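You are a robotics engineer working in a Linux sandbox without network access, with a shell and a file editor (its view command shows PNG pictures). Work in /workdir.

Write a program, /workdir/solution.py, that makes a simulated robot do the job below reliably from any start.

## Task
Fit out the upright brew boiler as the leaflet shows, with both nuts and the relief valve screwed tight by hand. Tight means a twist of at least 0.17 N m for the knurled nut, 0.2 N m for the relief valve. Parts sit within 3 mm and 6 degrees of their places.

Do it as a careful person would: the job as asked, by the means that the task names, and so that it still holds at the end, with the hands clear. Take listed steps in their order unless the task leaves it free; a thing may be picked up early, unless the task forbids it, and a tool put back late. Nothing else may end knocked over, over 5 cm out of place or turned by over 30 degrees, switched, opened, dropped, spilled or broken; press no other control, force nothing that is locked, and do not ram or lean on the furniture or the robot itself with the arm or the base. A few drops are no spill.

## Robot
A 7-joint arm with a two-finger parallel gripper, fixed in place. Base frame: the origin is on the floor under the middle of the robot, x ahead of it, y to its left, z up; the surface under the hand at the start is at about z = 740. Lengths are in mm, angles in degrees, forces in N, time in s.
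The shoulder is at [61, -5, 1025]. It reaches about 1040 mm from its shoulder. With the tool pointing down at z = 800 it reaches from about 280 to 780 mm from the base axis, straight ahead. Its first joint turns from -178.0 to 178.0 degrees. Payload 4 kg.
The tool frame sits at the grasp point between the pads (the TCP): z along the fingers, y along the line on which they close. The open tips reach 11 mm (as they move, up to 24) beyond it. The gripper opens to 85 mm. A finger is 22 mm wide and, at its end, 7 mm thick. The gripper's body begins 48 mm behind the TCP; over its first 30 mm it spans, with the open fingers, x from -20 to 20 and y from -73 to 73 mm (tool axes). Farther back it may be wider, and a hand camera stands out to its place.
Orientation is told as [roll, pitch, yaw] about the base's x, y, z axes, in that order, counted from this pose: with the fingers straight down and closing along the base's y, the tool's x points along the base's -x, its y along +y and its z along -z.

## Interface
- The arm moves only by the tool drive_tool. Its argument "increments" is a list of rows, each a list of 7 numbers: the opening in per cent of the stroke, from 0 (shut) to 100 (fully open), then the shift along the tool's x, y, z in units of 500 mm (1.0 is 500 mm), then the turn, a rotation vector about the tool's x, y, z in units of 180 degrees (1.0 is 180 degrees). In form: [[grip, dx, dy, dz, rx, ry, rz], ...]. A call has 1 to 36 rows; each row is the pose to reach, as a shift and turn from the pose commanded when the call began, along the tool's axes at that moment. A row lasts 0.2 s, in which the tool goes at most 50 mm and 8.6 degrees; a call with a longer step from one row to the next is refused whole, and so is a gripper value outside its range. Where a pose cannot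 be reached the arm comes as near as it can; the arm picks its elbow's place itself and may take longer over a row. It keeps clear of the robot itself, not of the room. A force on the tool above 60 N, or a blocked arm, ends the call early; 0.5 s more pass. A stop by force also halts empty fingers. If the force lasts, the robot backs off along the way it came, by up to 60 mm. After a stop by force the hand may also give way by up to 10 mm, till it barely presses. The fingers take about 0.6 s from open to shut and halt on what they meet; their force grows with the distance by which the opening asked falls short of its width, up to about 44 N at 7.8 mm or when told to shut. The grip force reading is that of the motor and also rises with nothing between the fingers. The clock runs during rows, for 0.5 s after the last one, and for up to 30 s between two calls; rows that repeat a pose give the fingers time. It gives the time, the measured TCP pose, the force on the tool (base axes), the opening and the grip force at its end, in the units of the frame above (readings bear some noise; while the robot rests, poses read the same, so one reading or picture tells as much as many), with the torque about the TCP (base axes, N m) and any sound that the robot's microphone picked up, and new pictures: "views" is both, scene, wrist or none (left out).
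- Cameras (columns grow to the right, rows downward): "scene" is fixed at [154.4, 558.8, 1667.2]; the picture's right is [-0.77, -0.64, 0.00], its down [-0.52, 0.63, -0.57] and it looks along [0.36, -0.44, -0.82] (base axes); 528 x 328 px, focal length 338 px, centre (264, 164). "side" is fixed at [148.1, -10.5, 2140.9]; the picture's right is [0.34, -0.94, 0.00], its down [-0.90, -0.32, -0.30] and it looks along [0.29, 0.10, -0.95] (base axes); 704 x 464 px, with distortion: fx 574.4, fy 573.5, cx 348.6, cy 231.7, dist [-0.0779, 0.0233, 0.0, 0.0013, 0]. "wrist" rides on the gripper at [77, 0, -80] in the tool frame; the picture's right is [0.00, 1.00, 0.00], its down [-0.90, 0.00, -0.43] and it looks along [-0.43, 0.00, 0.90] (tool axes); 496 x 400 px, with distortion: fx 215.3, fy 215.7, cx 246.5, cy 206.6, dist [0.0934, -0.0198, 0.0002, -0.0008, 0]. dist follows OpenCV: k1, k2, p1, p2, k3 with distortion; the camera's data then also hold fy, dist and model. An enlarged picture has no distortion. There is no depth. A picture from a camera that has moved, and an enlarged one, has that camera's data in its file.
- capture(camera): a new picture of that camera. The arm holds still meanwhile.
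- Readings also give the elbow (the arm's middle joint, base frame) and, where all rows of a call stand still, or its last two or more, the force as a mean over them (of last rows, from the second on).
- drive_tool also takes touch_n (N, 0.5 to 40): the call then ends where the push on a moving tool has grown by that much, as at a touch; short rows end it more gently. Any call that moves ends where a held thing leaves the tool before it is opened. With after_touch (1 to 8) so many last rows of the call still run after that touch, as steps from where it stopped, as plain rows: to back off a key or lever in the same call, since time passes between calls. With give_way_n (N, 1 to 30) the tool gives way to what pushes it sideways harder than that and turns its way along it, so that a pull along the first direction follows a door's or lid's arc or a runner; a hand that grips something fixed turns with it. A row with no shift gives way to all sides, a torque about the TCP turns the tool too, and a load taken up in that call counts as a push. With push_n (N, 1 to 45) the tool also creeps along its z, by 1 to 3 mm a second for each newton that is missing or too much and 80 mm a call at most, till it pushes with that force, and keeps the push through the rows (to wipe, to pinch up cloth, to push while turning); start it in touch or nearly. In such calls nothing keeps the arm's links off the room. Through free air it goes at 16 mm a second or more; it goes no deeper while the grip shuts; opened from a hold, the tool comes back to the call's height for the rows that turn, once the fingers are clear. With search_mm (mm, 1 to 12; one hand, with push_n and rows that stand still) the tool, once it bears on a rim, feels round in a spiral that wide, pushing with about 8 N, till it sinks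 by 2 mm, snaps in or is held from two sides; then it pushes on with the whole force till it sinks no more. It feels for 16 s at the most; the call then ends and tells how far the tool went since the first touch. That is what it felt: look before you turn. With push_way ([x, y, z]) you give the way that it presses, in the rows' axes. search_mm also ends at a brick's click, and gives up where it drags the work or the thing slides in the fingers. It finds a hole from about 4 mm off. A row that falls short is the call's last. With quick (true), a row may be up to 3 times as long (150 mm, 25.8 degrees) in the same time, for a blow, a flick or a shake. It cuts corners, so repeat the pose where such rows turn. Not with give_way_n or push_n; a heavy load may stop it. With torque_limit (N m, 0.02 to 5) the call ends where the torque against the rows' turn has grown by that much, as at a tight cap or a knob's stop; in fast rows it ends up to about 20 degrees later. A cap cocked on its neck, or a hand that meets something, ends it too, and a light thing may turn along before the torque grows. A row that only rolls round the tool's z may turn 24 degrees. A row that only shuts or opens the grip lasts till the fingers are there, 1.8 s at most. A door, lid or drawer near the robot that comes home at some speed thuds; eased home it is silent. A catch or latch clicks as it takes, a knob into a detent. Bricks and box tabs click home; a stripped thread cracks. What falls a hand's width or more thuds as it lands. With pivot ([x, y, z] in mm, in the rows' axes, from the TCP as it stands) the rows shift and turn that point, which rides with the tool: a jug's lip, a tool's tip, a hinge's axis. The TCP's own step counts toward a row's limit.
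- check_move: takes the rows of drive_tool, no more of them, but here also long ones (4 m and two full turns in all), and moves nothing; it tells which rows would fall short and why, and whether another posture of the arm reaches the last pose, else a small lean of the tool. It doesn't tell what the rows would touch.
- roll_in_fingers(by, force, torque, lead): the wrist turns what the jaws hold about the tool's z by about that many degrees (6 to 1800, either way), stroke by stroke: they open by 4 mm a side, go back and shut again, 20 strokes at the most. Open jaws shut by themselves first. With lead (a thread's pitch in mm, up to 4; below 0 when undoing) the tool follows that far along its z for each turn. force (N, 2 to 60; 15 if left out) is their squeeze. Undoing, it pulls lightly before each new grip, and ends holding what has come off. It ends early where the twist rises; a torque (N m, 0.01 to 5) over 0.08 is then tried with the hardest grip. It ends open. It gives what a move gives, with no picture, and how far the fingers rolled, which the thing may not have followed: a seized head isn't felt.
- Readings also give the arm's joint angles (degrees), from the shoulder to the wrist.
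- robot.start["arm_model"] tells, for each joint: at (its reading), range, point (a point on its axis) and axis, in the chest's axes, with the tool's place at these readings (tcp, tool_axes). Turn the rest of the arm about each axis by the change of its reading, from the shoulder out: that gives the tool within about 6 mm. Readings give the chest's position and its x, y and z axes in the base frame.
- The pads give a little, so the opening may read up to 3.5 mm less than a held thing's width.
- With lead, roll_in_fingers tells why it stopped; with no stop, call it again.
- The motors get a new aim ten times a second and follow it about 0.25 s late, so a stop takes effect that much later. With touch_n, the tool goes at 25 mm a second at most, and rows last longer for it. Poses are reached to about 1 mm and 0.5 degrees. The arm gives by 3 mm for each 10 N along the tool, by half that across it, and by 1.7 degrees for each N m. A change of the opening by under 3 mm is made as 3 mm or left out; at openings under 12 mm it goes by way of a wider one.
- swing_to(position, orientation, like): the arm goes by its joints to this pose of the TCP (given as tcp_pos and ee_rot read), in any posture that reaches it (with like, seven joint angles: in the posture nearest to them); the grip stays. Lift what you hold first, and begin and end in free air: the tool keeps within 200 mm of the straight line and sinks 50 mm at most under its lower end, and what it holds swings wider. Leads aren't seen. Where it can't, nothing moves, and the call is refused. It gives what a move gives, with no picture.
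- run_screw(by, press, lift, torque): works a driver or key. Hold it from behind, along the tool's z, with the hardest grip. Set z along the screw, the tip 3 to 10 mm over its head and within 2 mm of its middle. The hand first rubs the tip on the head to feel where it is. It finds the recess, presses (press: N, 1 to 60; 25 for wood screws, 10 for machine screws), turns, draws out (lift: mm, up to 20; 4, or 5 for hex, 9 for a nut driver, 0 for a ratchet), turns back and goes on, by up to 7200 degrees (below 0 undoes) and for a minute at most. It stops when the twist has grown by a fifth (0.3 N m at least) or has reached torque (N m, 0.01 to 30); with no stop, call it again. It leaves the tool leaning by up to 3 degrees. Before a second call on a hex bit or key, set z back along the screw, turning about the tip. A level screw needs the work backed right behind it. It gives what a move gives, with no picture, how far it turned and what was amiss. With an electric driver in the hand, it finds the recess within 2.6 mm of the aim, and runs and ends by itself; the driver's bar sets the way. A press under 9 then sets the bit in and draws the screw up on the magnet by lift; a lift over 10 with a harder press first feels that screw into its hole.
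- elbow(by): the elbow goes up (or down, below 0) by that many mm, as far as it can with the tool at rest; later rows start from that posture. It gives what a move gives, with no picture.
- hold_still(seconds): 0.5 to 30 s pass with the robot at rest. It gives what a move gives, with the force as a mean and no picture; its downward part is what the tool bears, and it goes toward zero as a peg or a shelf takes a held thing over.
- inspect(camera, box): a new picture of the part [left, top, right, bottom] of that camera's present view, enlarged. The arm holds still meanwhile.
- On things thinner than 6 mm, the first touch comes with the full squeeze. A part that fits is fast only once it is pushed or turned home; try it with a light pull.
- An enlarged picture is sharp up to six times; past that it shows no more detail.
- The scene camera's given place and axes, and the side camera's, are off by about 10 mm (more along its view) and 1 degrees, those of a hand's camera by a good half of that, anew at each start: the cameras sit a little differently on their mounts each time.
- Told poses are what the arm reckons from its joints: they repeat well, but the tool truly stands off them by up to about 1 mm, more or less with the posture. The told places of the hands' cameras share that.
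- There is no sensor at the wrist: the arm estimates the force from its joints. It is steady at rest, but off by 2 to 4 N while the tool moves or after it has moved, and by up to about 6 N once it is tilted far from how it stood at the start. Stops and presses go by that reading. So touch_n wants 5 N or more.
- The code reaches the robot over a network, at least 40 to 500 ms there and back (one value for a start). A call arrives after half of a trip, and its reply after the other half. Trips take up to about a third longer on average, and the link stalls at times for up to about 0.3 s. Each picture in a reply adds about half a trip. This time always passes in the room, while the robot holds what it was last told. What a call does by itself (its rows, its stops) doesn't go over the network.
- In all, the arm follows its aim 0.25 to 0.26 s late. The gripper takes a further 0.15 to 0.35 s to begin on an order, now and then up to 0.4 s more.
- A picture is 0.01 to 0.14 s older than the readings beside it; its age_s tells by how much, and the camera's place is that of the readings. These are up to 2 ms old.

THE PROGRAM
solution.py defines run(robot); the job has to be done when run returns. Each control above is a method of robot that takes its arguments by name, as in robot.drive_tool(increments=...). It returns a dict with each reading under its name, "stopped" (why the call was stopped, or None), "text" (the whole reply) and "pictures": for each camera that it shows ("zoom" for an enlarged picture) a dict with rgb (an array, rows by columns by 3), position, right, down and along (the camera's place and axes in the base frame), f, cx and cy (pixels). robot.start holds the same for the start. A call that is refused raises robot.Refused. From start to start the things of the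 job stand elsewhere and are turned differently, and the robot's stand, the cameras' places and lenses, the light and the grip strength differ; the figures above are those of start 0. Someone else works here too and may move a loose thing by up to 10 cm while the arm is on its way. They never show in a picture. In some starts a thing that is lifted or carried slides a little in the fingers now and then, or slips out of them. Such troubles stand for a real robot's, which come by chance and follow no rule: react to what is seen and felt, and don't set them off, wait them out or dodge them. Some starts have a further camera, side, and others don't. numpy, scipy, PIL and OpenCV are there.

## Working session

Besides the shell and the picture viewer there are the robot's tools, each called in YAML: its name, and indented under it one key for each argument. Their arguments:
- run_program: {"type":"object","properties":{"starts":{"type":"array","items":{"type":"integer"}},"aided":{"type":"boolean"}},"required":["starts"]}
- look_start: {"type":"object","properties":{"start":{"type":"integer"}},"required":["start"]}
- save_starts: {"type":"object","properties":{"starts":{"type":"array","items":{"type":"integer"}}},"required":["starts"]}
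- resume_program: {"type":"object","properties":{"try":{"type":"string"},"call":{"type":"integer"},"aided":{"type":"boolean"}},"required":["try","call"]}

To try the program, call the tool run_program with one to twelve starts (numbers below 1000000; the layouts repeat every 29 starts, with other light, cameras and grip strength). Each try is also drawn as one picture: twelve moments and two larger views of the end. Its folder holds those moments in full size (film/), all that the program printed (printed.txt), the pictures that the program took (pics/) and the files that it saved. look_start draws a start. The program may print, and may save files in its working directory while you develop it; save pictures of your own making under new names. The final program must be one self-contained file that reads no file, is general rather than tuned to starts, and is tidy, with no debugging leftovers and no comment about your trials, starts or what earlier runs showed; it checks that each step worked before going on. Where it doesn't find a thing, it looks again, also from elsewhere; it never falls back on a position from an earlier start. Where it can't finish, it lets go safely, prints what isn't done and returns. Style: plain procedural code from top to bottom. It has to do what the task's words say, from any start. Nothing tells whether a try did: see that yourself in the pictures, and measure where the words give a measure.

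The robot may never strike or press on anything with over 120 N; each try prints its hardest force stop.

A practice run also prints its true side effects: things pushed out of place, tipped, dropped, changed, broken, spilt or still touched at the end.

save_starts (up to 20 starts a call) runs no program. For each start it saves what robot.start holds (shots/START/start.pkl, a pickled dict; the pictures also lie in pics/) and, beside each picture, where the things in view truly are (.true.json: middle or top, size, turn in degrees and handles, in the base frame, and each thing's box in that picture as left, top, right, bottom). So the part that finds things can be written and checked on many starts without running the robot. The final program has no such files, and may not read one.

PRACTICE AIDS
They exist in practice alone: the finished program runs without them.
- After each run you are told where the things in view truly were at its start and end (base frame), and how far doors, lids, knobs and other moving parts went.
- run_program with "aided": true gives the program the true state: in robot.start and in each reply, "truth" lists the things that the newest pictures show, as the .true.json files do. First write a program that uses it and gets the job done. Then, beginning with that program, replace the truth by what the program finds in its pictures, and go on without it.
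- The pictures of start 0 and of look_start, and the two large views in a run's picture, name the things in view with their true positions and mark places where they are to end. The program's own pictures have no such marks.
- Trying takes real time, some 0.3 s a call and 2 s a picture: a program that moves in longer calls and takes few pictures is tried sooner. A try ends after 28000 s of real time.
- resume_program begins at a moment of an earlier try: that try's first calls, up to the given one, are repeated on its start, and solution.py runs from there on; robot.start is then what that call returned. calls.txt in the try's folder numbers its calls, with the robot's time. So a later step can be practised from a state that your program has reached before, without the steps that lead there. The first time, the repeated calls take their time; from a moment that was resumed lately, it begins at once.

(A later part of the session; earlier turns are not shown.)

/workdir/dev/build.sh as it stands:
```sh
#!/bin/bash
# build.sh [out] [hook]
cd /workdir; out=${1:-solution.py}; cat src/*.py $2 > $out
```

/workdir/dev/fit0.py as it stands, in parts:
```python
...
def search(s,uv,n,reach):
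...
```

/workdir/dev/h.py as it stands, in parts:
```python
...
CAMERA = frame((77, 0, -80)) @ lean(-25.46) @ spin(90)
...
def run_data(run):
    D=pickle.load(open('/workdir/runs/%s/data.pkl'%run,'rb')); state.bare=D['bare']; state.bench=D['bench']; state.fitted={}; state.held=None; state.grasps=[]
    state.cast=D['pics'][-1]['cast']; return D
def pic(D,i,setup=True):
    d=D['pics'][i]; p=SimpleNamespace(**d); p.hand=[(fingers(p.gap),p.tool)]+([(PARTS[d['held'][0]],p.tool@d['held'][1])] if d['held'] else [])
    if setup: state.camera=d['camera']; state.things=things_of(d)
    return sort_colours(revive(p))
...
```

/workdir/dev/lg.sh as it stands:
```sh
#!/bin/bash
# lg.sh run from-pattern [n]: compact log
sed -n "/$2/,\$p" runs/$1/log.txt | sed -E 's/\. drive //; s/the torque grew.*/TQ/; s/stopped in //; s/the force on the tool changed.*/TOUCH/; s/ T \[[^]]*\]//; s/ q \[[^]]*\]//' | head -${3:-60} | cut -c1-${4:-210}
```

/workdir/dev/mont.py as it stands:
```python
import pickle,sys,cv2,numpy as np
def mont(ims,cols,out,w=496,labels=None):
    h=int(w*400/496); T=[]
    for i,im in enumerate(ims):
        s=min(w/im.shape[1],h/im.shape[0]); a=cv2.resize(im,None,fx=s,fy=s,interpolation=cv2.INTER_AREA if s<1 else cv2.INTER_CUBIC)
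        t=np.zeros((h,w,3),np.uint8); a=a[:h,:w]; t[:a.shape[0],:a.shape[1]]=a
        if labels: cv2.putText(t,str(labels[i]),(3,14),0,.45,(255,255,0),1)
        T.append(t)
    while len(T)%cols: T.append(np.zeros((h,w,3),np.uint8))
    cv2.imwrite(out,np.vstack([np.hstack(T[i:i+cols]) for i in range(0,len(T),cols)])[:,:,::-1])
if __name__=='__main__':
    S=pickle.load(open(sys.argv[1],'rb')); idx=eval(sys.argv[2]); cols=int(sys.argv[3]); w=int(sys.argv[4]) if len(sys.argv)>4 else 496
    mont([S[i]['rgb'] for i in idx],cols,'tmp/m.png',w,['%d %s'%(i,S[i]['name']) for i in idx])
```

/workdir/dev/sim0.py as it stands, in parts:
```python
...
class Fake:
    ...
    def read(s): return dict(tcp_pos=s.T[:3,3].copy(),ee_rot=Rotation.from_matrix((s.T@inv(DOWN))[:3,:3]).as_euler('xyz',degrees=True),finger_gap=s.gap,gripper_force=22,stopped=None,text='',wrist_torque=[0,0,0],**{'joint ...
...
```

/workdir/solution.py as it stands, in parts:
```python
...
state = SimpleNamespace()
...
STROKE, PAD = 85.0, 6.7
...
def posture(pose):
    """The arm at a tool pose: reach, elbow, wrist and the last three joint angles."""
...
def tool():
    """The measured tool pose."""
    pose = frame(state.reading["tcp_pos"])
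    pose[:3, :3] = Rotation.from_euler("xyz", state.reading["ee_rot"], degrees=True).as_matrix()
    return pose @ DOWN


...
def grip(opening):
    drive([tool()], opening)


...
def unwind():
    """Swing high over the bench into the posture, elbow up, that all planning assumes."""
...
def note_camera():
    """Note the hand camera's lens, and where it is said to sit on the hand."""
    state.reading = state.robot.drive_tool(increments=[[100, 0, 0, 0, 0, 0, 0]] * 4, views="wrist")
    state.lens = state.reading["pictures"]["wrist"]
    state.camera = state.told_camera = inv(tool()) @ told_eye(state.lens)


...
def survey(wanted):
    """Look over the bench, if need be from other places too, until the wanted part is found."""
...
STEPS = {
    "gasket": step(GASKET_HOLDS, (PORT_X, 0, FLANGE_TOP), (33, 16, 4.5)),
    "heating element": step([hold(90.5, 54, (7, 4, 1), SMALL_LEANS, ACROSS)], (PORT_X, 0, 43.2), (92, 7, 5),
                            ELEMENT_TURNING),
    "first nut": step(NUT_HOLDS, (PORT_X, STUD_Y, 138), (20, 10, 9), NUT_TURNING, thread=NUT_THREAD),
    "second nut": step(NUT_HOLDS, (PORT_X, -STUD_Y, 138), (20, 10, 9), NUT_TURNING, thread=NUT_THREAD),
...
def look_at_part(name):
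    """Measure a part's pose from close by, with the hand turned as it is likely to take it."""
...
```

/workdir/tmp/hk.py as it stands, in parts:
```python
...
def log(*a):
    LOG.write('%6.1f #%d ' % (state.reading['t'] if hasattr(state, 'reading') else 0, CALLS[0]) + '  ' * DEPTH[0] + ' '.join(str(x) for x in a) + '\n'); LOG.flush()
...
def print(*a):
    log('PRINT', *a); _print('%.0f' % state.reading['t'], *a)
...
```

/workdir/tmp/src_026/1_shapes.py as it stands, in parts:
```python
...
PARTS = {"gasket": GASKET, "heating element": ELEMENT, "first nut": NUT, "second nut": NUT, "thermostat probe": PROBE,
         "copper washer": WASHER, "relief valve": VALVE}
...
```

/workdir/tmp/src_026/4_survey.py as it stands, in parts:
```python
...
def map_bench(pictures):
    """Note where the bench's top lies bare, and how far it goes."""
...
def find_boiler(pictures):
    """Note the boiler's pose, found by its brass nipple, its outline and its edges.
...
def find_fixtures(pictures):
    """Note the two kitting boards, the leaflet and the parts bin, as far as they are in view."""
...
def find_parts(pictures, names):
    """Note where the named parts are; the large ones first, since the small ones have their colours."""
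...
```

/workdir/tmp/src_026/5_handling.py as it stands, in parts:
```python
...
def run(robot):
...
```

```bash
cd /workdir && grep -hE "washer.*truth \[\(.*, (1[0-9][0-9]|[5-9][0-9])\)\]" runs/0{19,20,21,22,23,24,25}*/log.txt | cut -c1-200 | head; grep -lE "gasket.*truth \[\(.*, (1[0-9][0-9]|[5-9][0-9])\)\]" runs/*/log.txt; cat > /tmp/t.py <<'E'
import re,glob
for f in sorted(glob.glob('runs/0[12]*/log.txt')):
    cur=None;out=[]
    for l in open(f):
        if '> put_in' in l: cur=l.split()[-1]
        if '> tighten' in l or '> check' in l or '> park' in l: cur=None
        if cur in('nut','valve') and 'touch_n' in l and 'stopped' in l:
            z=float(re.search(r'-> \[([^]]*)\]',l).group(1).split(',')[2]); out.append('%s %.1f'%(cur,z))
    if out: print(f,out)
E
python3 /tmp/t.py
```

```text
runs/010_start1/log.txt ['nut 909.8']
runs/010_start17/log.txt ['nut 909.2']
runs/010_start2/log.txt ['nut 910.7']
runs/010_start5/log.txt ['nut 911.1']
runs/011_start0/log.txt ['nut 909.7', 'nut 911.6']
runs/011_start1/log.txt ['nut 909.6', 'nut 911.0', 'valve 922.7']
runs/011_start2/log.txt ['nut 909.2', 'nut 911.1']
runs/011_start3/log.txt ['nut 909.3', 'nut 909.6', 'valve 923.6']
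runs/011_start5/log.txt ['nut 910.2', 'nut 911.1', 'valve 926.8']
runs/012_start0/log.txt ['nut 910.3', 'nut 910.3', 'valve 925.2']
runs/012_start10/log.txt ['nut 909.1', 'nut 910.0']
runs/012_start11/log.txt ['nut 910.5', 'nut 909.8']
runs/012_start14/log.txt ['nut 911.2']
runs/012_start19/log.txt ['nut 911.9']
runs/012_start8/log.txt ['nut 909.0', 'nut 910.0']
runs/012_start9/log.txt ['nut 912.0']
runs/015_start0/log.txt ['nut 908.6']
runs/015_start11/log.txt ['nut 910.2', 'nut 910.2', 'valve 923.8']
runs/015_start15/log.txt ['nut 910.2', 'nut 911.7']
runs/015_start19/log.txt ['nut 909.5', 'nut 910.4', 'valve 924.4']
runs/015_start6/log.txt ['nut 909.8']
runs/015_start9/log.txt ['nut 911.5', 'nut 910.1', 'valve 927.0', 'valve 924.4']
runs/018_start0/log.txt ['nut 910.1', 'nut 909.0', 'valve 923.8']
runs/018_start15/log.txt ['nut 909.7', 'nut 909.1', 'valve 927.6']
runs/018_start19/log.txt ['nut 909.9', 'nut 910.6', 'valve 924.2']
runs/018_start4/log.txt ['nut 917.4', 'nut 917.2', 'nut 916.9', 'nut 917.2', 'nut 909.6', 'nut 917.0', 'nut 916.3', 'nut 916.6', 'nut 915.8', 'nut 909.0', 'valve 924.2']
runs/018_start6/log.txt ['nut 909.5', 'nut 909.2', 'valve 924.2']
runs/018_start9/log.txt ['nut 911.4', 'nut 909.6', 'valve 924.3']
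runs/019_start0/log.txt ['valve 924.4']
runs/019_start1/log.txt ['valve 925.1']
runs/020_start0/log.txt ['nut 909.2', 'valve 923.7']
runs/020_start4/log.txt ['nut 909.2', 'valve 924.5']
runs/021_start1/log.txt ['nut 909.8', 'valve 923.7']
runs/021_start19/log.txt ['nut 909.9', 'valve 924.2']
runs/021_start4/log.txt ['nut 909.6', 'valve 924.2']
runs/021_start5/log.txt ['nut 911.7', 'valve 923.4']
runs/026_start1/log.txt ['nut 909.6', 'nut 910.1', 'valve 924.6']
runs/026_start10/log.txt ['nut 910.0', 'nut 904.0']
runs/026_start11/log.txt ['nut 910.9']
runs/026_start2/log.txt ['nut 910.1', 'nut 910.0', 'valve 924.6']
runs/026_start3/log.txt ['nut 910.2', 'nut 909.9', 'valve 924.2']
runs/026_start5/log.txt ['nut 910.8', 'nut 909.3', 'valve 924.4']
runs/026_start7/log.txt ['nut 910.1', 'nut 773.4', 'nut 911.3', 'valve 925.0']
runs/026_start8/log.txt ['nut 910.1', 'nut 909.4']
```

```bash
cd /workdir && dev/lg.sh 026_start7 "^ 4[2-9][0-9]\..*locate first" 200 260 | grep -vE "snap" | head -42
```

```text
 424.7 #166     < locate first nut [494.9 138.6 746. ] yaw -4.6 tilt 0.0 sure 0.82 truth [([493.0, 138.0, 746.0], -48.0, 0), ([502.0, 78.0, 884.0], -49.0, 0)] cpu 1.0
 424.7 #166     < locate copper washer [561.3 240.9 757.1] yaw -4.5 tilt 0.0 sure 0.76 truth [([560.0, 240.0, 757.0], -73.0, 0)] cpu 0.7
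 424.7 #166   < survey 
        boiler [532.8  47.6 815.7] yaw 12.8 tilt 0.2
        gasket [511.1  42.6 867.3] yaw 12.8 tilt 0.2
        heating element [511.2  42.7 837.1] yaw 12.8 tilt 0.2
        first nut [503.2  77.6 883.9] yaw 12.8 tilt 0.2
        board 1 [510.7 268.  748. ] yaw -73.4 tilt 0.0
        board 2 [ 515.8 -258.7  790.1] yaw -98.3 tilt 0.0
        leaflet [829.9 103.7 871.4] yaw -82.0 tilt 55.0
        bin 2 [ 887.3 -445.2  772.5] yaw 0.0 tilt 0.0
        thermostat probe [ 564.3 -217.5  791. ] yaw 25.2 tilt 5.6
        relief valve [ 509.6 -161.8  757.3] yaw -85.5 tilt 78.6
        second nut [494.9 138.6 746. ] yaw -4.6 tilt 0.0
        copper washer [561.3 240.9 757.1] yaw -4.5 tilt 0.0
 cam [ 3.5  1.8 -8.5] [-0.06, -0.86, 0.48] cpu 11.0
 424.7 #166   > take second nut
 424.7 #166     < plan_grasp second nut parking None slant 6 goal [493.3 140.4 767.7] spare 12 flat 0 cpu 0.5
 424.7 #167     n=33 g=85.0  -> [576.7, 196.5, 844.4] [-0.2, -6.4, -49.7] gap 85.1 F [0.7, -1.1, -1.2]  
 443.2 #169     n=6 g=85.0  -> [488.3, 146.0, 844.2] [0.2, -5.6, -49.3] gap 85.1 F [1.0, -0.4, 0.6]  
 445.1 #170     < locate first nut [494.5 138.8 746. ] yaw -9.3 tilt 0.0 sure 0.53 truth [([493.0, 138.0, 746.0], -48.0, 0), ([502.0, 78.0, 884.0], -49.0, 0)] cpu 0.3
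 445.1 #170     < plan_grasp second nut parking None slant 6 goal [493.1 140.8 767.7] spare 12 flat 0 cpu 0.3
 445.1 #170     > pick second nut
 445.1 #171       n=1 g=36.0  -> [488.5, 146.1, 844.4] [0.2, -5.6, -49.4] gap 36.3 F [1.1, -0.4, 0.5]  
 447.2 #172       n=3 g=36.0  -> [491.7, 142.9, 794.5] [-0.4, -6.1, -54.3] gap 36.3 F [0.0, -0.5, -0.9]  
 449.4 #173       n=2 g=36.0  -> [492.2, 141.9, 785.5] [0.1, -6.1, -54.4] gap 36.3 F [0.2, -0.6, 0.8]  
 450.4 #174       n=5 g=36.0 {'touch_n': 8} -> [492.3, 141.6, 773.4] [0.3, -6.3, -54.5] gap 36.3 F [0.3, -0.6, 0.9] row 5: TOUCH
 452.2 #174   PRINT Trouble with the second nut: the fingers met something on the way to the second nut.
 452.2 #174   > recover 
 452.2 #175     n=1 g=46.3  -> [492.2, 141.8, 773.6] [0.2, -6.0, -54.1] gap 46.5 F [0.6, -1.1, 0.3]  
 453.3 #176     n=6 g=46.3  -> [492.4, 140.6, 833.2] [0.3, -6.0, -54.1] gap 46.5 F [1.3, -0.6, 0.1]  
 455.1 #177     n=14 g=46.3  -> [492.3, 141.1, 999.9] [0.2, -6.0, -54.1] gap 46.5 F [0.7, -0.3, -1.1]  
 458.5 #178     . swing_to {'position': [450, 100, 1080], 'orientation': [0, 0, -90], 'like': [14.381394591090604, 20.0, 0.0, 80.0, 0.0, 81.54950629691191, 75.6186054089094]} [449.6, 99.5, 1080.3] [0.0, 0.1, -90.1] [11.7, 12.6, -3.1, 85.8, 0.6, 81.6, 75.1] F [
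 463.4 #178   > survey second nut
 463.4 #179     n=1 g=85.0  -> [449.6, 99.6, 1080.2] [0.0, 0.0, -90.1] gap 85.1 F [-0.9, -0.3, 0.5]  
 464.7 #180     n=11 g=85.0  -> [490.9, -220.2, 1070.0] [0.2, -0.1, -84.0] gap 85.1 F [0.6, -1.0, -1.2]  
 467.6 #182     n=6 g=85.0  -> [489.4, -48.8, 1070.0] [-0.2, 0.1, -77.3] gap 85.1 F [1.3, -1.3, -0.2]  
 469.5 #184     n=6 g=85.0  -> [490.0, 119.8, 1069.9] [0.0, 0.0, -69.8] gap 85.1 F [1.5, 0.0, -0.8]  
 471.4 #186     n=6 g=85.0  -> [489.2, 289.9, 1070.3] [0.1, 0.0, -63.5] gap 85.1 F [1.2, -1.9, -0.4]  
 473.5 #188     n=9 g=85.0  -> [490.2, 459.9, 1069.2] [-0.1, 0.0, -59.2] gap 85.1 F [1.4, -0.4, 0.8]  
 476.1 #190     n=26 g=85.0  -> [567.8, 375.9, 1070.6] [0.0, -0.1, 117.0] gap 85.1 F [0.5, 0.0, 0.1]  
 482.0 #192     n=6 g=85.0  -> [600.3, 229.9, 1070.7] [-0.1, 0.0, 112.6] gap 85.1 F [2.5, -0.6, 0.0]  
```

```bash
cd /workdir
cat > dev/e7.py <<'E'

_travel = travel
def travel(goal):
    _travel(goal)
    off = norm(np.array(state.reading["elbow"]) - posture(tool()).elbow)
    if off > 60:
        before = tool(); t0 = state.reading['t']
        try: state.reading = state.robot.elbow(by=300)
        except state.robot.Refused as r: log('ELBOW refused', r); return
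        log('ELBOW off %.0f -> %.0f' % (off, norm(np.array(state.reading["elbow"]) - posture(tool()).elbow)), 'moved', (tool() - before)[:3, 3], 'dt %.1f' % (state.reading['t'] - t0), state.reading['stopped'], state.reading['text'][:150].replace('\n', ' / '))
def _run(robot):
    vars(state).update(robot=robot, reading=robot.start, calibrated=False, cast=None, opening=STROKE, held=None, width=0, things={}, fitted={}, grasps=[])
    unwind(); note_camera(); survey('gasket'); grip(33)
    for name in STEPS:
        if name not in state.things: print('MISSING', name); continue
        try: look_at_part(name)
        except Trouble as t: print(name, t)
E
cat dev/hook_log.py dev/e7.py > tmp/hk.py; dev/build.sh solution.py tmp/hk.py
```

```text
(no output)
```

run_program:
  starts: [29,30,31,32,33,34,35,36,37,38,39,40]
  aided: true

```text
start 29: the program ran to its end; ended at 180 s after 64 calls; force stops 0; side effects: none; picture: runs/027_start29/film.png
truly, at the start (base frame, mm): upright brew boiler middle [588.0, 162.0, 816.0], turned 21.0 degrees; flange gasket middle [574.0, 465.0, 757.0], turned -77.0 degrees; coiled heating element middle [607.0, -189.0, 790.0], turned 31.0 degrees; thermostat probe middle [628.0, -14.0, 787.0], turned -86.0 degrees; copper washer middle [591.0, 382.0, 757.0], turned -77.0 degrees; knurled nut middle [351.0, 418.0, 746.0], turned 62.0 degrees; knurled nut middle [393.0, 314.0, 746.0], turned 101.0 degrees; relief valve middle [586.0, 0.0, 760.0], turned -164.0 degrees
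truly, at the end (base frame, mm): upright brew boiler middle [588.0, 162.0, 816.0], turned 21.0 degrees; flange gasket middle [574.0, 465.0, 757.0], turned -77.0 degrees; coiled heating element middle [607.0, -189.0, 790.0], turned 31.0 degrees; thermostat probe middle [628.0, -14.0, 787.0], turned -86.0 degrees; copper washer middle [591.0, 382.0, 757.0], turned -77.0 degrees; knurled nut middle [351.0, 418.0, 746.0], turned 62.0 degrees; knurled nut middle [393.0, 314.0, 746.0], turned 101.0 degrees; relief valve middle [586.0, 0.0, 760.0], turned -164.0 degrees; kitting board middle [587.0, -67.0, 790.0], turned -86.0 degrees; leaflet middle [858.0, 161.0, 873.0], turned -89.0 degrees; brass elbow middle [811.0, -336.0, 752.0], turned 154.0 degrees; kitting board middle [542.0, 411.0, 748.0], turned -77.0 degrees; brass elbow middle [860.0, -336.0, 752.0], turned -32.0 degrees

start 30: the program ran to its end; ended at 150 s after 65 calls; force stops 0; side effects: none; picture: runs/027_start30/film.png
truly, at the start (base frame, mm): upright brew boiler middle [601.0, 154.0, 816.0], turned -60.0 degrees; flange gasket middle [629.0, 450.0, 757.0], turned -84.0 degrees; coiled heating element middle [723.0, -123.0, 790.0], turned -103.0 degrees; thermostat probe middle [638.0, -55.0, 787.0], turned -79.0 degrees; copper washer middle [636.0, 365.0, 757.0], turned -84.0 degrees; knurled nut middle [456.0, 539.0, 746.0], turned 103.0 degrees; knurled nut middle [500.0, 411.0, 754.0], turned -34.0 degrees; relief valve middle [447.0, -25.0, 752.0], turned -95.0 degrees; kitting board middle [604.0, -113.0, 790.0], turned -79.0 degrees
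truly, at the end (base frame, mm): upright brew boiler middle [601.0, 154.0, 816.0], turned -60.0 degrees; flange gasket middle [629.0, 450.0, 757.0], turned -84.0 degrees; coiled heating element middle [723.0, -123.0, 790.0], turned -103.0 degrees; thermostat probe middle [638.0, -55.0, 787.0], turned -79.0 degrees; copper washer middle [636.0, 365.0, 757.0], turned -84.0 degrees; knurled nut middle [456.0, 539.0, 746.0], turned 103.0 degrees; knurled nut middle [500.0, 411.0, 754.0], turned -34.0 degrees; relief valve middle [447.0, -25.0, 752.0], turned -95.0 degrees; kitting board middle [604.0, -113.0, 790.0], turned -79.0 degrees; kitting board middle [591.0, 400.0, 748.0], turned -84.0 degrees

start 31: the program ran to its end; ended at 135 s after 64 calls; force stops 0; side effects: none; picture: runs/027_start31/film.png
truly, at the start (base frame, mm): upright brew boiler middle [566.0, 125.0, 816.0], turned 131.0 degrees; flange gasket middle [609.0, 423.0, 757.0], turned -90.0 degrees; coiled heating element middle [587.0, -252.0, 790.0], turned 119.0 degrees; thermostat probe middle [584.0, -92.0, 787.0], turned -75.0 degrees; copper washer middle [605.0, 338.0, 757.0], turned -90.0 degrees; knurled nut middle [391.0, 293.0, 746.0], turned -10.0 degrees; knurled nut middle [541.0, 320.0, 754.0], turned -4.0 degrees; relief valve middle [332.0, -68.0, 752.0], turned -64.0 degrees
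truly, at the end (base frame, mm): upright brew boiler middle [566.0, 125.0, 816.0], turned 131.0 degrees; flange gasket middle [609.0, 423.0, 757.0], turned -90.0 degrees; coiled heating element middle [587.0, -252.0, 790.0], turned 119.0 degrees; thermostat probe middle [584.0, -92.0, 787.0], turned -75.0 degrees; copper washer middle [605.0, 338.0, 757.0], turned -90.0 degrees; knurled nut middle [391.0, 293.0, 746.0], turned -10.0 degrees; knurled nut middle [541.0, 320.0, 754.0], turned -4.0 degrees; relief valve middle [332.0, -68.0, 752.0], turned -64.0 degrees; kitting board middle [554.0, -152.0, 790.0], turned -75.0 degrees

start 32: the program did not end by itself; ended at 69 s after 34 calls; force stops 0; side effects: none; picture: runs/027_start32/film.png
truly, at the start (base frame, mm): upright brew boiler middle [536.0, 217.0, 816.0], turned -2.0 degrees; flange gasket middle [658.0, 469.0, 757.0], turned -97.0 degrees; coiled heating element middle [634.0, 13.0, 790.0], turned -26.0 degrees; thermostat probe middle [645.0, -65.0, 787.0], turned -93.0 degrees; copper washer middle [644.0, 385.0, 757.0], turned -97.0 degrees; knurled nut middle [438.0, 355.0, 746.0], turned 63.0 degrees; knurled nut middle [591.0, 370.0, 754.0], turned -15.0 degrees; relief valve middle [559.0, -109.0, 760.0], turned -45.0 degrees; kitting board middle [598.0, -113.0, 790.0], turned -93.0 degrees
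truly, at the end (base frame, mm): upright brew boiler middle [536.0, 217.0, 816.0], turned -2.0 degrees; flange gasket middle [658.0, 469.0, 757.0], turned -97.0 degrees; coiled heating element middle [634.0, 13.0, 790.0], turned -26.0 degrees; thermostat probe middle [645.0, -65.0, 787.0], turned -93.0 degrees; copper washer middle [644.0, 385.0, 757.0], turned -97.0 degrees; knurled nut middle [438.0, 355.0, 746.0], turned 63.0 degrees; knurled nut middle [591.0, 370.0, 754.0], turned -15.0 degrees; relief valve middle [559.0, -109.0, 760.0], turned -45.0 degrees; kitting board middle [609.0, 430.0, 748.0], turned -97.0 degrees; leaflet middle [862.0, 267.0, 873.0], turned -95.0 degrees; kitting board middle [598.0, -113.0, 790.0], turned -93.0 degrees

start 33: the program ran to its end; ended at 171 s after 65 calls; force stops 0; side effects: none; picture: runs/027_start33/film.png
truly, at the start (base frame, mm): upright brew boiler middle [549.0, 161.0, 816.0], turned 33.0 degrees; flange gasket middle [674.0, 466.0, 757.0], turned -105.0 degrees; coiled heating element middle [614.0, -46.0, 798.0], turned -47.0 degrees; thermostat probe middle [663.0, -86.0, 787.0], turned -124.0 degrees; copper washer middle [649.0, 384.0, 757.0], turned -105.0 degrees; knurled nut middle [600.0, 392.0, 754.0], turned -60.0 degrees; knurled nut middle [438.0, 327.0, 746.0], turned -27.0 degrees; relief valve middle [513.0, -52.0, 759.0], turned 53.0 degrees; kitting board middle [597.0, -102.0, 790.0], turned -124.0 degrees
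truly, at the end (base frame, mm): upright brew boiler middle [549.0, 161.0, 816.0], turned 33.0 degrees; flange gasket middle [674.0, 466.0, 757.0], turned -105.0 degrees; coiled heating element middle [614.0, -46.0, 798.0], turned -47.0 degrees; thermostat probe middle [663.0, -86.0, 787.0], turned -124.0 degrees; copper washer middle [649.0, 384.0, 757.0], turned -105.0 degrees; knurled nut middle [600.0, 392.0, 754.0], turned -60.0 degrees; knurled nut middle [438.0, 327.0, 746.0], turned -27.0 degrees; relief valve middle [513.0, -52.0, 759.0], turned 53.0 degrees; kitting board middle [597.0, -102.0, 790.0], turned -124.0 degrees; leaflet middle [872.0, 193.0, 873.0], turned -98.0 degrees; brass elbow middle [861.0, -286.0, 752.0], turned 154.0 degrees

start 34: the program ran to its end; ended at 131 s after 63 calls; force stops 0; side effects: none; picture: runs/027_start34/film.png
truly, at the start (base frame, mm): upright brew boiler middle [704.0, 129.0, 816.0], turned 78.0 degrees; flange gasket middle [643.0, 377.0, 757.0], turned -93.0 degrees; coiled heating element middle [520.0, -122.0, 790.0], turned 171.0 degrees; thermostat probe middle [759.0, -59.0, 787.0], turned -65.0 degrees; copper washer middle [636.0, 293.0, 757.0], turned -93.0 degrees; knurled nut middle [638.0, 516.0, 746.0], turned -104.0 degrees; knurled nut middle [594.0, 309.0, 754.0], turned -83.0 degrees; relief valve middle [577.0, -19.0, 752.0], turned 28.0 degrees; kitting board middle [738.0, -123.0, 790.0], turned -65.0 degrees
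truly, at the end (base frame, mm): upright brew boiler middle [704.0, 129.0, 816.0], turned 78.0 degrees; flange gasket middle [643.0, 377.0, 757.0], turned -93.0 degrees; coiled heating element middle [520.0, -122.0, 790.0], turned 171.0 degrees; thermostat probe middle [759.0, -59.0, 787.0], turned -65.0 degrees; copper washer middle [636.0, 293.0, 757.0], turned -93.0 degrees; knurled nut middle [638.0, 516.0, 746.0], turned -104.0 degrees; knurled nut middle [594.0, 309.0, 754.0], turned -83.0 degrees; relief valve middle [577.0, -19.0, 752.0], turned 28.0 degrees; kitting board middle [738.0, -123.0, 790.0], turned -65.0 degrees; kitting board middle [597.0, 335.0, 748.0], turned -93.0 degrees; leaflet middle [1003.0, 127.0, 873.0], turned -89.0 degrees

start 35: the program ran to its end; ended at 153 s after 63 calls; force stops 0; side effects: none; picture: runs/027_start35/film.png
truly, at the start (base frame, mm): upright brew boiler middle [711.0, 19.0, 816.0], turned 2.0 degrees; flange gasket middle [616.0, 337.0, 757.0], turned -88.0 degrees; coiled heating element middle [541.0, 17.0, 790.0], turned 30.0 degrees; thermostat probe middle [778.0, -118.0, 787.0], turned -88.0 degrees; copper washer middle [616.0, 252.0, 757.0], turned -88.0 degrees; knurled nut middle [495.0, 295.0, 754.0], turned -177.0 degrees; knurled nut middle [609.0, 137.0, 746.0], turned -32.0 degrees; relief valve middle [737.0, -265.0, 757.0], turned 170.0 degrees
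truly, at the end (base frame, mm): upright brew boiler middle [711.0, 19.0, 816.0], turned 2.0 degrees; flange gasket middle [616.0, 337.0, 757.0], turned -88.0 degrees; coiled heating element middle [519.0, 99.0, 762.0], turned 130.0 degrees; thermostat probe middle [778.0, -118.0, 787.0], turned -88.0 degrees; copper washer middle [616.0, 252.0, 757.0], turned -88.0 degrees; knurled nut middle [495.0, 295.0, 754.0], turned -177.0 degrees; knurled nut middle [609.0, 137.0, 746.0], turned -32.0 degrees; relief valve middle [737.0, -265.0, 757.0], turned 170.0 degrees; kitting board middle [735.0, -170.0, 790.0], turned -88.0 degrees; brass elbow middle [961.0, -386.0, 752.0], turned 154.0 degrees; brass elbow middle [960.0, -435.0, 752.0], turned -160.0 degrees; brass elbow middle [1010.0, -386.0, 752.0], turned -32.0 degrees; parts bin middle [1010.0, -410.0, 770.0], turned -90.0 degrees; brass elbow middle [1010.0, -435.0, 752.0], turned 56.0 degrees

start 36: the program ran to its end; ended at 154 s after 63 calls; force stops 0; side effects: none; picture: runs/027_start36/film.png
truly, at the start (base frame, mm): upright brew boiler middle [532.0, 48.0, 816.0], turned 13.0 degrees; flange gasket middle [538.0, 323.0, 757.0], turned -73.0 degrees; coiled heating element middle [642.0, -220.0, 790.0], turned -60.0 degrees; thermostat probe middle [566.0, -215.0, 787.0], turned -98.0 degrees; copper washer middle [560.0, 240.0, 757.0], turned -73.0 degrees; knurled nut middle [445.0, 203.0, 754.0], turned -15.0 degrees; knurled nut middle [593.0, 206.0, 754.0], turned -45.0 degrees; relief valve middle [508.0, -162.0, 758.0], turned -26.0 degrees; kitting board middle [509.0, 267.0, 748.0], turned -73.0 degrees
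truly, at the end (base frame, mm): upright brew boiler middle [532.0, 48.0, 816.0], turned 13.0 degrees; flange gasket middle [538.0, 323.0, 757.0], turned -73.0 degrees; coiled heating element middle [642.0, -220.0, 790.0], turned -60.0 degrees; thermostat probe middle [566.0, -215.0, 787.0], turned -98.0 degrees; copper washer middle [560.0, 240.0, 757.0], turned -73.0 degrees; knurled nut middle [445.0, 203.0, 754.0], turned -15.0 degrees; knurled nut middle [593.0, 206.0, 754.0], turned -45.0 degrees; relief valve middle [508.0, -162.0, 758.0], turned -26.0 degrees; kitting board middle [514.0, -258.0, 790.0], turned -98.0 degrees; leaflet middle [823.0, 103.0, 873.0], turned -82.0 degrees

start 37: the simulator could not run this start; take another

start 38: the program ran to its end; ended at 146 s after 62 calls; force stops 0; side effects: none; picture: runs/027_start38/film.png
truly, at the start (base frame, mm): upright brew boiler middle [708.0, -25.0, 816.0], turned -98.0 degrees; flange gasket middle [740.0, 299.0, 757.0], turned -99.0 degrees; coiled heating element middle [735.0, -270.0, 762.0], turned -115.0 degrees; thermostat probe middle [622.0, -200.0, 787.0], turned -86.0 degrees; copper washer middle [725.0, 215.0, 757.0], turned -99.0 degrees; knurled nut middle [552.0, 265.0, 746.0], turned 28.0 degrees; knurled nut middle [625.0, 106.0, 746.0], turned 128.0 degrees; relief valve middle [583.0, -220.0, 760.0], turned 102.0 degrees; kitting board middle [581.0, -253.0, 790.0], turned -86.0 degrees
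truly, at the end (base frame, mm): upright brew boiler middle [708.0, -25.0, 816.0], turned -98.0 degrees; flange gasket middle [740.0, 299.0, 757.0], turned -99.0 degrees; coiled heating element middle [735.0, -270.0, 762.0], turned -115.0 degrees; thermostat probe middle [622.0, -200.0, 787.0], turned -86.0 degrees; copper washer middle [725.0, 215.0, 757.0], turned -99.0 degrees; knurled nut middle [552.0, 265.0, 746.0], turned 28.0 degrees; knurled nut middle [625.0, 106.0, 746.0], turned 128.0 degrees; relief valve middle [583.0, -220.0, 760.0], turned 102.0 degrees; kitting board middle [581.0, -253.0, 790.0], turned -86.0 degrees

start 39: the program ran to its end; ended at 157 s after 66 calls; force stops 0; side effects: none; picture: runs/027_start39/film.png
truly, at the start (base frame, mm): upright brew boiler middle [615.0, 193.0, 816.0], turned 84.0 degrees; flange gasket middle [663.0, 447.0, 757.0], turned -103.0 degrees; coiled heating element middle [528.0, 51.0, 762.0], turned -26.0 degrees; thermostat probe middle [624.0, -82.0, 787.0], turned -101.0 degrees; copper washer middle [641.0, 365.0, 757.0], turned -103.0 degrees; knurled nut middle [392.0, 371.0, 746.0], turned 76.0 degrees; knurled nut middle [431.0, 267.0, 746.0], turned -77.0 degrees; relief valve middle [498.0, -185.0, 760.0], turned -123.0 degrees; kitting board middle [610.0, 413.0, 748.0], turned -103.0 degrees
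truly, at the end (base frame, mm): upright brew boiler middle [615.0, 193.0, 816.0], turned 84.0 degrees; flange gasket middle [663.0, 447.0, 757.0], turned -103.0 degrees; coiled heating element middle [528.0, 51.0, 762.0], turned -26.0 degrees; thermostat probe middle [624.0, -82.0, 787.0], turned -101.0 degrees; copper washer middle [641.0, 365.0, 757.0], turned -103.0 degrees; knurled nut middle [392.0, 371.0, 746.0], turned 76.0 degrees; knurled nut middle [431.0, 267.0, 746.0], turned -77.0 degrees; relief valve middle [498.0, -185.0, 760.0], turned -123.0 degrees; kitting board middle [570.0, -122.0, 790.0], turned -101.0 degrees; brass elbow middle [861.0, -286.0, 752.0], turned 154.0 degrees; brass elbow middle [861.0, -335.0, 752.0], turned -160.0 degrees

start 40: the program ran to its end; ended at 132 s after 66 calls; force stops 0; side effects: none; picture: runs/027_start40/film.png
truly, at the start (base frame, mm): upright brew boiler middle [734.0, 93.0, 816.0], turned 11.0 degrees; flange gasket middle [631.0, 360.0, 757.0], turned -100.0 degrees; coiled heating element middle [552.0, 37.0, 790.0], turned 44.0 degrees; thermostat probe middle [729.0, -92.0, 787.0], turned -100.0 degrees; copper washer middle [613.0, 277.0, 757.0], turned -100.0 degrees; knurled nut middle [505.0, 381.0, 754.0], turned -94.0 degrees; knurled nut middle [547.0, 235.0, 751.0], turned 135.0 degrees; relief valve middle [537.0, -108.0, 752.0], turned -38.0 degrees; kitting board middle [580.0, 323.0, 748.0], turned -100.0 degrees
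truly, at the end (base frame, mm): upright brew boiler middle [734.0, 93.0, 816.0], turned 11.0 degrees; flange gasket middle [631.0, 360.0, 757.0], turned -100.0 degrees; coiled heating element middle [552.0, 37.0, 790.0], turned 44.0 degrees; thermostat probe middle [729.0, -92.0, 787.0], turned -100.0 degrees; copper washer middle [613.0, 277.0, 757.0], turned -100.0 degrees; knurled nut middle [505.0, 381.0, 754.0], turned -94.0 degrees; knurled nut middle [547.0, 235.0, 751.0], turned 135.0 degrees; relief valve middle [537.0, -108.0, 752.0], turned -38.0 degrees; kitting board middle [676.0, -133.0, 790.0], turned -100.0 degrees
```

```bash
cd /workdir; free -m; df -h /workdir | tail -1; ls runs | tail -13; ls runs/027_start32; tail -5 runs/027_start32/log.txt | cut -c1-250; tail -3 runs/027_start32/calls.txt; cat runs/027_start32/printed.txt | tail; grep -h ELBOW runs/027*/log.txt | cut -c1-200 | head -24; ps aux --sort=-rss | head -5 | cut -c1-200
```

```text
               total        used        free      shared  buff/cache   available
Mem:            3984         325        3674          13         206        3658
Swap:              0           0           0
/dev/vda        252G  4.5G   77G   6% /
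026_start8
027_start29
027_start30
027_start31
027_start32
027_start33
027_start34
027_start35
027_start36
027_start37
027_start38
027_start39
027_start40
calls.txt
film
film.png
log.txt
pics
printed.txt
solution.py
  67.2 #33   . drive n=1 g=55.0  -> [480.8, 206.5, 970.7] [20.8, -7.3, -46.9] gap 55.2 F [-0.5, 1.0, 1.7] T [0.07, 0.07, 0.11] q [ 20  13  -8 111   5  34 103]  
  68.8 #34   snap 14
  68.8 #34   < locate heating element [634.9  13.6 794. ] yaw 154.1 tilt 0.0 sure 0.71 truth [([634.0, 13.0, 790.0], -26.0, 0)] cpu 4.1
  68.8 #34   < locate gasket [657.9 469.1 757.5] yaw 82.7 tilt 0.0 sure 0.87 truth [([658.0, 469.0, 757.0], -97.0, 0)] cpu 56.5
  68.8 #34   < locate thermostat probe [645.6 -64.8 785.6] yaw -27.8 tilt 0.0 sure 0.58 truth [([645.0, -65.0, 787.0], -93.0, 0)] cpu 1.5
32 67.3 s inspect
33 68.8 s drive_tool
34 68.9 s inspect
  52.4 #31   ELBOW off 62 -> 18 moved [ 0.1  0.1 -0.1] dt 1.6 None t: 52.4 / tcp_pos: [533.2, 163.5, 982.2] / ee_rot: [21.0, -7.1, -54.6] / force: [-1.0, 0.3, 1.5] / wrist_torque: [-0.21, 0.14, -0.05]
 113.9 #41 ELBOW off 89 -> 17 moved [ 0.1 -0.2 -0.1] dt 28.7 None t: 113.9 / tcp_pos: [563.5, -113.2, 942.4] / ee_rot: [0.0, 0.1, 121.1] / force: [-0.9, -0.2, -0.3] / wrist_torque: [-0.12, -0.01, 0.03
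  59.0 #31   ELBOW off 64 -> 20 moved [ 0.3 -0.1  0.2] dt 1.6 None t: 59.0 / tcp_pos: [543.7, 161.4, 978.0] / ee_rot: [20.9, -7.8, -55.4] / force: [-0.4, 0.1, 0.1] / wrist_torque: [-0.18, -0.08, 0.06]
 120.0 #49 ELBOW off 65 -> 40 moved [ 0.2  0.2 -0.3] dt 1.2 None t: 120.0 / tcp_pos: [414.6, 438.0, 853.2] / ee_rot: [0.0, -0.1, 163.7] / force: [-0.6, 0.2, -0.3] / wrist_torque: [-0.11, -0.06, 0.11] 
 132.5 #61 ELBOW off 70 -> 39 moved [ 0.1 -0.3  0.1] dt 1.7 None t: 132.5 / tcp_pos: [397.5, -73.5, 882.8] / ee_rot: [15.3, -15.6, 22.5] / force: [-0.8, 2.9, -1.9] / wrist_torque: [-0.12, -0.2, -0.16]
  67.2 #31   ELBOW off 63 -> 17 moved [-0.5  0.6  0.3] dt 1.7 None t: 67.2 / tcp_pos: [480.7, 206.6, 970.7] / ee_rot: [20.8, -7.3, -46.9] / force: [-0.5, 1.0, 1.6] / wrist_torque: [0.07, 0.07, 0.1] / 
 116.6 #38 ELBOW off 70 -> 22 moved [ 0.   0.1 -0.3] dt 1.8 None t: 116.6 / tcp_pos: [633.7, 461.7, 884.2] / ee_rot: [0.1, -18.0, 5.1] / force: [-0.1, 2.3, -0.5] / wrist_torque: [-0.22, 0.01, -0.19] /
 130.2 #42 ELBOW off 122 -> 17 moved [-0.5 -0.2  0.9] dt 2.4 None t: 130.2 / tcp_pos: [680.7, 14.7, 949.8] / ee_rot: [-0.1, 0.2, 42.9] / force: [-0.3, 1.1, 0.6] / wrist_torque: [-0.05, -0.01, 0.01] / 
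 128.5 #60 ELBOW off 90 -> 53 moved [0.2 0.2 0.3] dt 1.6 None t: 128.5 / tcp_pos: [595.1, -122.2, 872.1] / ee_rot: [20.4, 36.9, -48.2] / force: [1.5, -3.1, 1.4] / wrist_torque: [0.02, 0.14, 0.17] / fi
  98.2 #44 ELBOW off 70 -> 54 moved [0.  0.4 0.4] dt 7.2 None t: 98.2 / tcp_pos: [608.3, 227.7, 844.5] / ee_rot: [0.0, 0.0, 90.1] / force: [1.6, -1.1, -1.3] / wrist_torque: [0.12, 0.19, 0.2] / finger_
 150.9 #60 ELBOW off 76 -> 49 moved [ 0.1 -0.1  0.2] dt 1.6 None t: 150.9 / tcp_pos: [543.7, -86.9, 876.6] / ee_rot: [-0.1, -3.2, 64.4] / force: [-0.6, -1.0, -0.8] / wrist_torque: [0.19, -0.29, -0.21]
  69.0 #31   ELBOW off 74 -> 45 moved [-0.1  0.2 -0.1] dt 1.5 None t: 69.0 / tcp_pos: [563.3, 196.9, 976.6] / ee_rot: [20.8, -7.0, -52.1] / force: [-1.7, -0.8, -0.8] / wrist_torque: [0.22, -0.4, -0.19
  93.0 #41 ELBOW off 175 -> 64 moved [-0.1 -0.3 -0.2] dt 2.3 None t: 93.0 / tcp_pos: [412.7, 140.5, 867.6] / ee_rot: [-4.5, 32.7, 93.3] / force: [1.9, -0.5, -2.3] / wrist_torque: [0.03, 0.23, -0.26] /
  97.3 #44 ELBOW off 65 -> 34 moved [-0.4  0.3  0.3] dt 1.6 None t: 97.3 / tcp_pos: [512.3, 133.8, 885.7] / ee_rot: [-4.5, 32.7, 93.3] / force: [2.8, 0.8, -1.9] / wrist_torque: [-0.15, 0.39, -0.29] / 
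 140.0 #59 ELBOW off 104 -> 33 moved [0.3 0.1 0.3] dt 2.1 None t: 140.0 / tcp_pos: [540.4, 383.6, 853.2] / ee_rot: [0.2, 0.0, -111.3] / force: [0.0, -0.5, -1.1] / wrist_torque: [0.16, -0.06, -0.15] / 
  87.0 #36 ELBOW off 75 -> 28 moved [-0.1  0.1  0.2] dt 1.5 None t: 87.0 / tcp_pos: [633.3, 258.7, 889.8] / ee_rot: [-0.3, 0.0, -10.2] / force: [0.6, -0.2, 0.0] / wrist_torque: [0.05, 0.2, -0.03] / fi
 104.7 #49 ELBOW off 61 -> 19 moved [-0.5  0.1  0. ] dt 1.4 None t: 104.7 / tcp_pos: [446.8, 164.1, 821.2] / ee_rot: [7.2, 22.9, -79.1] / force: [0.8, 0.4, -0.7] / wrist_torque: [0.07, 0.0, 0.02] / fi
 129.2 #62 ELBOW off 152 -> 61 moved [1.  0.4 0.3] dt 1.8 None t: 129.2 / tcp_pos: [547.8, -94.9, 896.7] / ee_rot: [0.5, -32.3, 52.1] / force: [-0.1, -0.3, -1.7] / wrist_torque: [0.19, -0.08, 0.04] / 
 131.9 #65 ELBOW off 68 -> 38 moved [0.4 0.2 0.3] dt 1.2 None t: 131.9 / tcp_pos: [500.5, -154.8, 848.1] / ee_rot: [1.0, -32.3, 51.5] / force: [0.6, -0.3, -0.7] / wrist_torque: [0.14, 0.07, 0.03] / fi
USER       PID %CPU %MEM    VSZ   RSS TTY      STAT START   TIME COMMAND
root         1  0.2  0.3  66788 14528 ?        S<Ll 01:41   3:07 /process_api --firecracker-init --addr 0.0.0.0:2024 --max-ws-buffer-size 32768 --block-local-connections --log-vsock-port 5002 --contro
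agent    24762  0.0  0.1   7112  4220 ?        R    19:11   0:00 ps aux --sort=-rss
agent    24744  0.0  0.0   6140  3368 ?        S    19:11   0:00 bash /dev/fd/3
```

```bash
cd /workdir && for d in runs/027*; do echo $d $(grep -E "< locate" $d/log.txt 2>/dev/null | sed -E 's/.*locate [a-z ]*([a-z]{3}) .*sure ([0-9.]+).*/\1:\2/'); done; grep -h "END cpu" runs/027*/log.txt
```

```text
runs/027_start29 ent:0.63 ket:0.76 obe:0.51 lve:0.60 nut:0.81 nut:0.79 her:0.84 ket:0.76 ent:0.66 nut:0.60 nut:0.66 obe:0.67 her:0.72 lve:0.60
runs/027_start30 ent:0.71 ket:0.79 obe:0.57 lve:0.68 nut:0.83 nut:0.79 her:0.88 ket:0.79 ent:0.67 nut:0.65 nut:0.67 obe:0.69 her:0.77 lve:0.60
runs/027_start31 ent:0.61 ket:0.80 obe:0.49 lve:0.65 nut:0.82 nut:0.68 her:0.89 ket:0.80 ent:0.64 nut:0.64 nut:0.63 obe:0.61 her:0.75 lve:0.64
runs/027_start32 ent:0.71 ket:0.87 obe:0.58
runs/027_start33 ent:0.71 ket:0.81 obe:0.54 lve:0.68 nut:0.84 nut:0.70 her:0.84 ket:0.76 ent:0.64 nut:0.63 nut:0.66 obe:0.65 her:0.76 lve:0.58
runs/027_start34 ent:0.68 ket:0.83 obe:0.62 lve:0.64 nut:0.77 nut:0.74 her:0.91 ket:0.82 ent:0.66 nut:0.58 nut:0.63 obe:0.63 her:0.72 lve:0.65
runs/027_start35 ent:0.65 ket:0.79 obe:0.45 lve:0.63 nut:0.83 nut:0.70 her:0.89 ket:0.81 ent:0.66 nut:0.63 nut:0.59 obe:0.64 her:0.70 lve:0.57
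runs/027_start36 ent:0.65 ket:0.83 obe:0.51 lve:0.67 nut:0.77 nut:0.78 her:0.89 ket:0.80 ent:0.66 nut:0.67 nut:0.66 obe:0.68 her:0.79 lve:0.61
runs/027_start37 ent:0.65 ket:0.85 obe:0.54 lve:0.70 nut:0.72
runs/027_start38 ent:0.56 ket:0.85 obe:0.58 lve:0.67 nut:0.90 nut:0.88 her:0.81 ket:0.78 ent:0.61 nut:0.61 nut:0.67 obe:0.71 her:0.77 lve:0.60
runs/027_start39 ent:0.63 ket:0.86 obe:0.56 lve:0.70 nut:0.88 nut:0.88 her:0.92 ket:0.80 ent:0.62 nut:0.67 nut:0.63 obe:0.69 her:0.75 lve:0.59
runs/027_start40 ent:0.62 ket:0.69 obe:0.45 lve:0.62 nut:0.78 nut:0.66 her:0.80 ket:0.74 ent:0.61 nut:0.63 nut:0.49 obe:0.52 her:0.67 lve:0.57
 179.6 #64 END cpu 88
 149.6 #65 END cpu 91
 134.9 #64 END cpu 90
 170.5 #65 END cpu 86
 130.8 #63 END cpu 89
 152.5 #63 END cpu 83
 153.0 #63 END cpu 93
 145.7 #62 END cpu 108
 155.8 #66 END cpu 110
 131.9 #66 END cpu 82
```

```bash
cd /workdir && tail -3 runs/027_start37/log.txt | cut -c1-200; dmesg 2>/dev/null | tail -5; cat > dev/p1.py <<'E'
exec(open('/workdir/dev/h.py').read())
import resource,cProfile,pstats
rss=lambda: resource.getrusage(resource.RUSAGE_SELF).ru_maxrss//1024
D=run_data(sys.argv[1]); P=[pic(D,i) for i in range(10)]; pic(D,15); print('rss',rss())
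things=dict(state.things); state.calibrated=True
def go():
    t=time.time(); map_bench(P); cam=state.camera; state.calibrated=False; state.camera=CAMERA.copy(); find_boiler(P); state.camera=cam; print('boiler %.1f'%(time.time()-t),rss()); t=time.time()
    state.things={'boiler':things['boiler']}; find_fixtures(P); print('fixtures %.1f'%(time.time()-t),rss()); t=time.time()
    find_parts(P,list(PARTS)); print('parts %.1f'%(time.time()-t),rss(),'cpu',time.process_time())
cProfile.run('go()','/tmp/prof'); pstats.Stats('/tmp/prof').sort_stats('tottime').print_stats(12)
E
python3 dev/p1.py 027_start33 | cut -c1-160
```

```text
  68.8 #33   < locate thermostat probe [ 563.8 -178.3  785.8] yaw 54.8 tilt 3.2 sure 0.54 truth [([564.0, -177.0, 787.0], -86.0, 0)] cpu 1.1
  68.8 #33   < locate relief valve [ 340.8 -172.4  752.5] yaw -57.4 tilt 91.5 sure 0.70 truth [([340.0, -173.0, 752.0], 2.0, 93)] cpu 3.7
  68.8 #33   < locate first nut [456.  238.1 746. ] yaw 154.2 tilt 0.0 sure 0.72 truth [([511.0, 285.0, 750.0], 68.0, 23), ([456.0, 238.0, 746.0], -151.0, 0)] cpu 1.1
rss 181
boiler 9.0 228
fixtures 2.0 228
parts 14.1 382 cpu 26.002776122
Thu Dec 31 19:12:02 2026    /tmp/prof

         8215233 function calls (8215158 primitive calls) in 25.165 seconds

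   Ordered by: internal time
   List reduced from 258 to 12 due to restriction <12>

   ncalls  tottime  percall  cumtime  percall filename:lineno(function)
   376182    7.047    0.000    7.047    0.000 {method 'reduce' of 'numpy.ufunc' objects}
     6371    4.609    0.001    9.801    0.002 /workdir/src/1_shapes.py:241(hidden)
     5464    1.909    0.000    3.232    0.001 /workdir/src/3_camera.py:200(edge_offsets)
     9706    1.049    0.000    2.406    0.000 /workdir/src/3_camera.py:91(sample)
   130251    0.961    0.000    1.161    0.000 /workdir/src/1_shapes.py:43(place)
    16392    0.748    0.000    0.748    0.000 {remap}
    23776    0.722    0.000    1.475    0.000 /workdir/src/3_camera.py:51(pixels)
     1063    0.701    0.001    5.716    0.005 /workdir/src/3_camera.py:131(cover)
      222    0.677    0.003    0.677    0.003 {filter2D}
     6291    0.658    0.000   15.194    0.002 /workdir/src/3_camera.py:217(edge_rows)
       99    0.448    0.005   15.813    0.160 /workdir/src/3_camera.py:240(fit)
```

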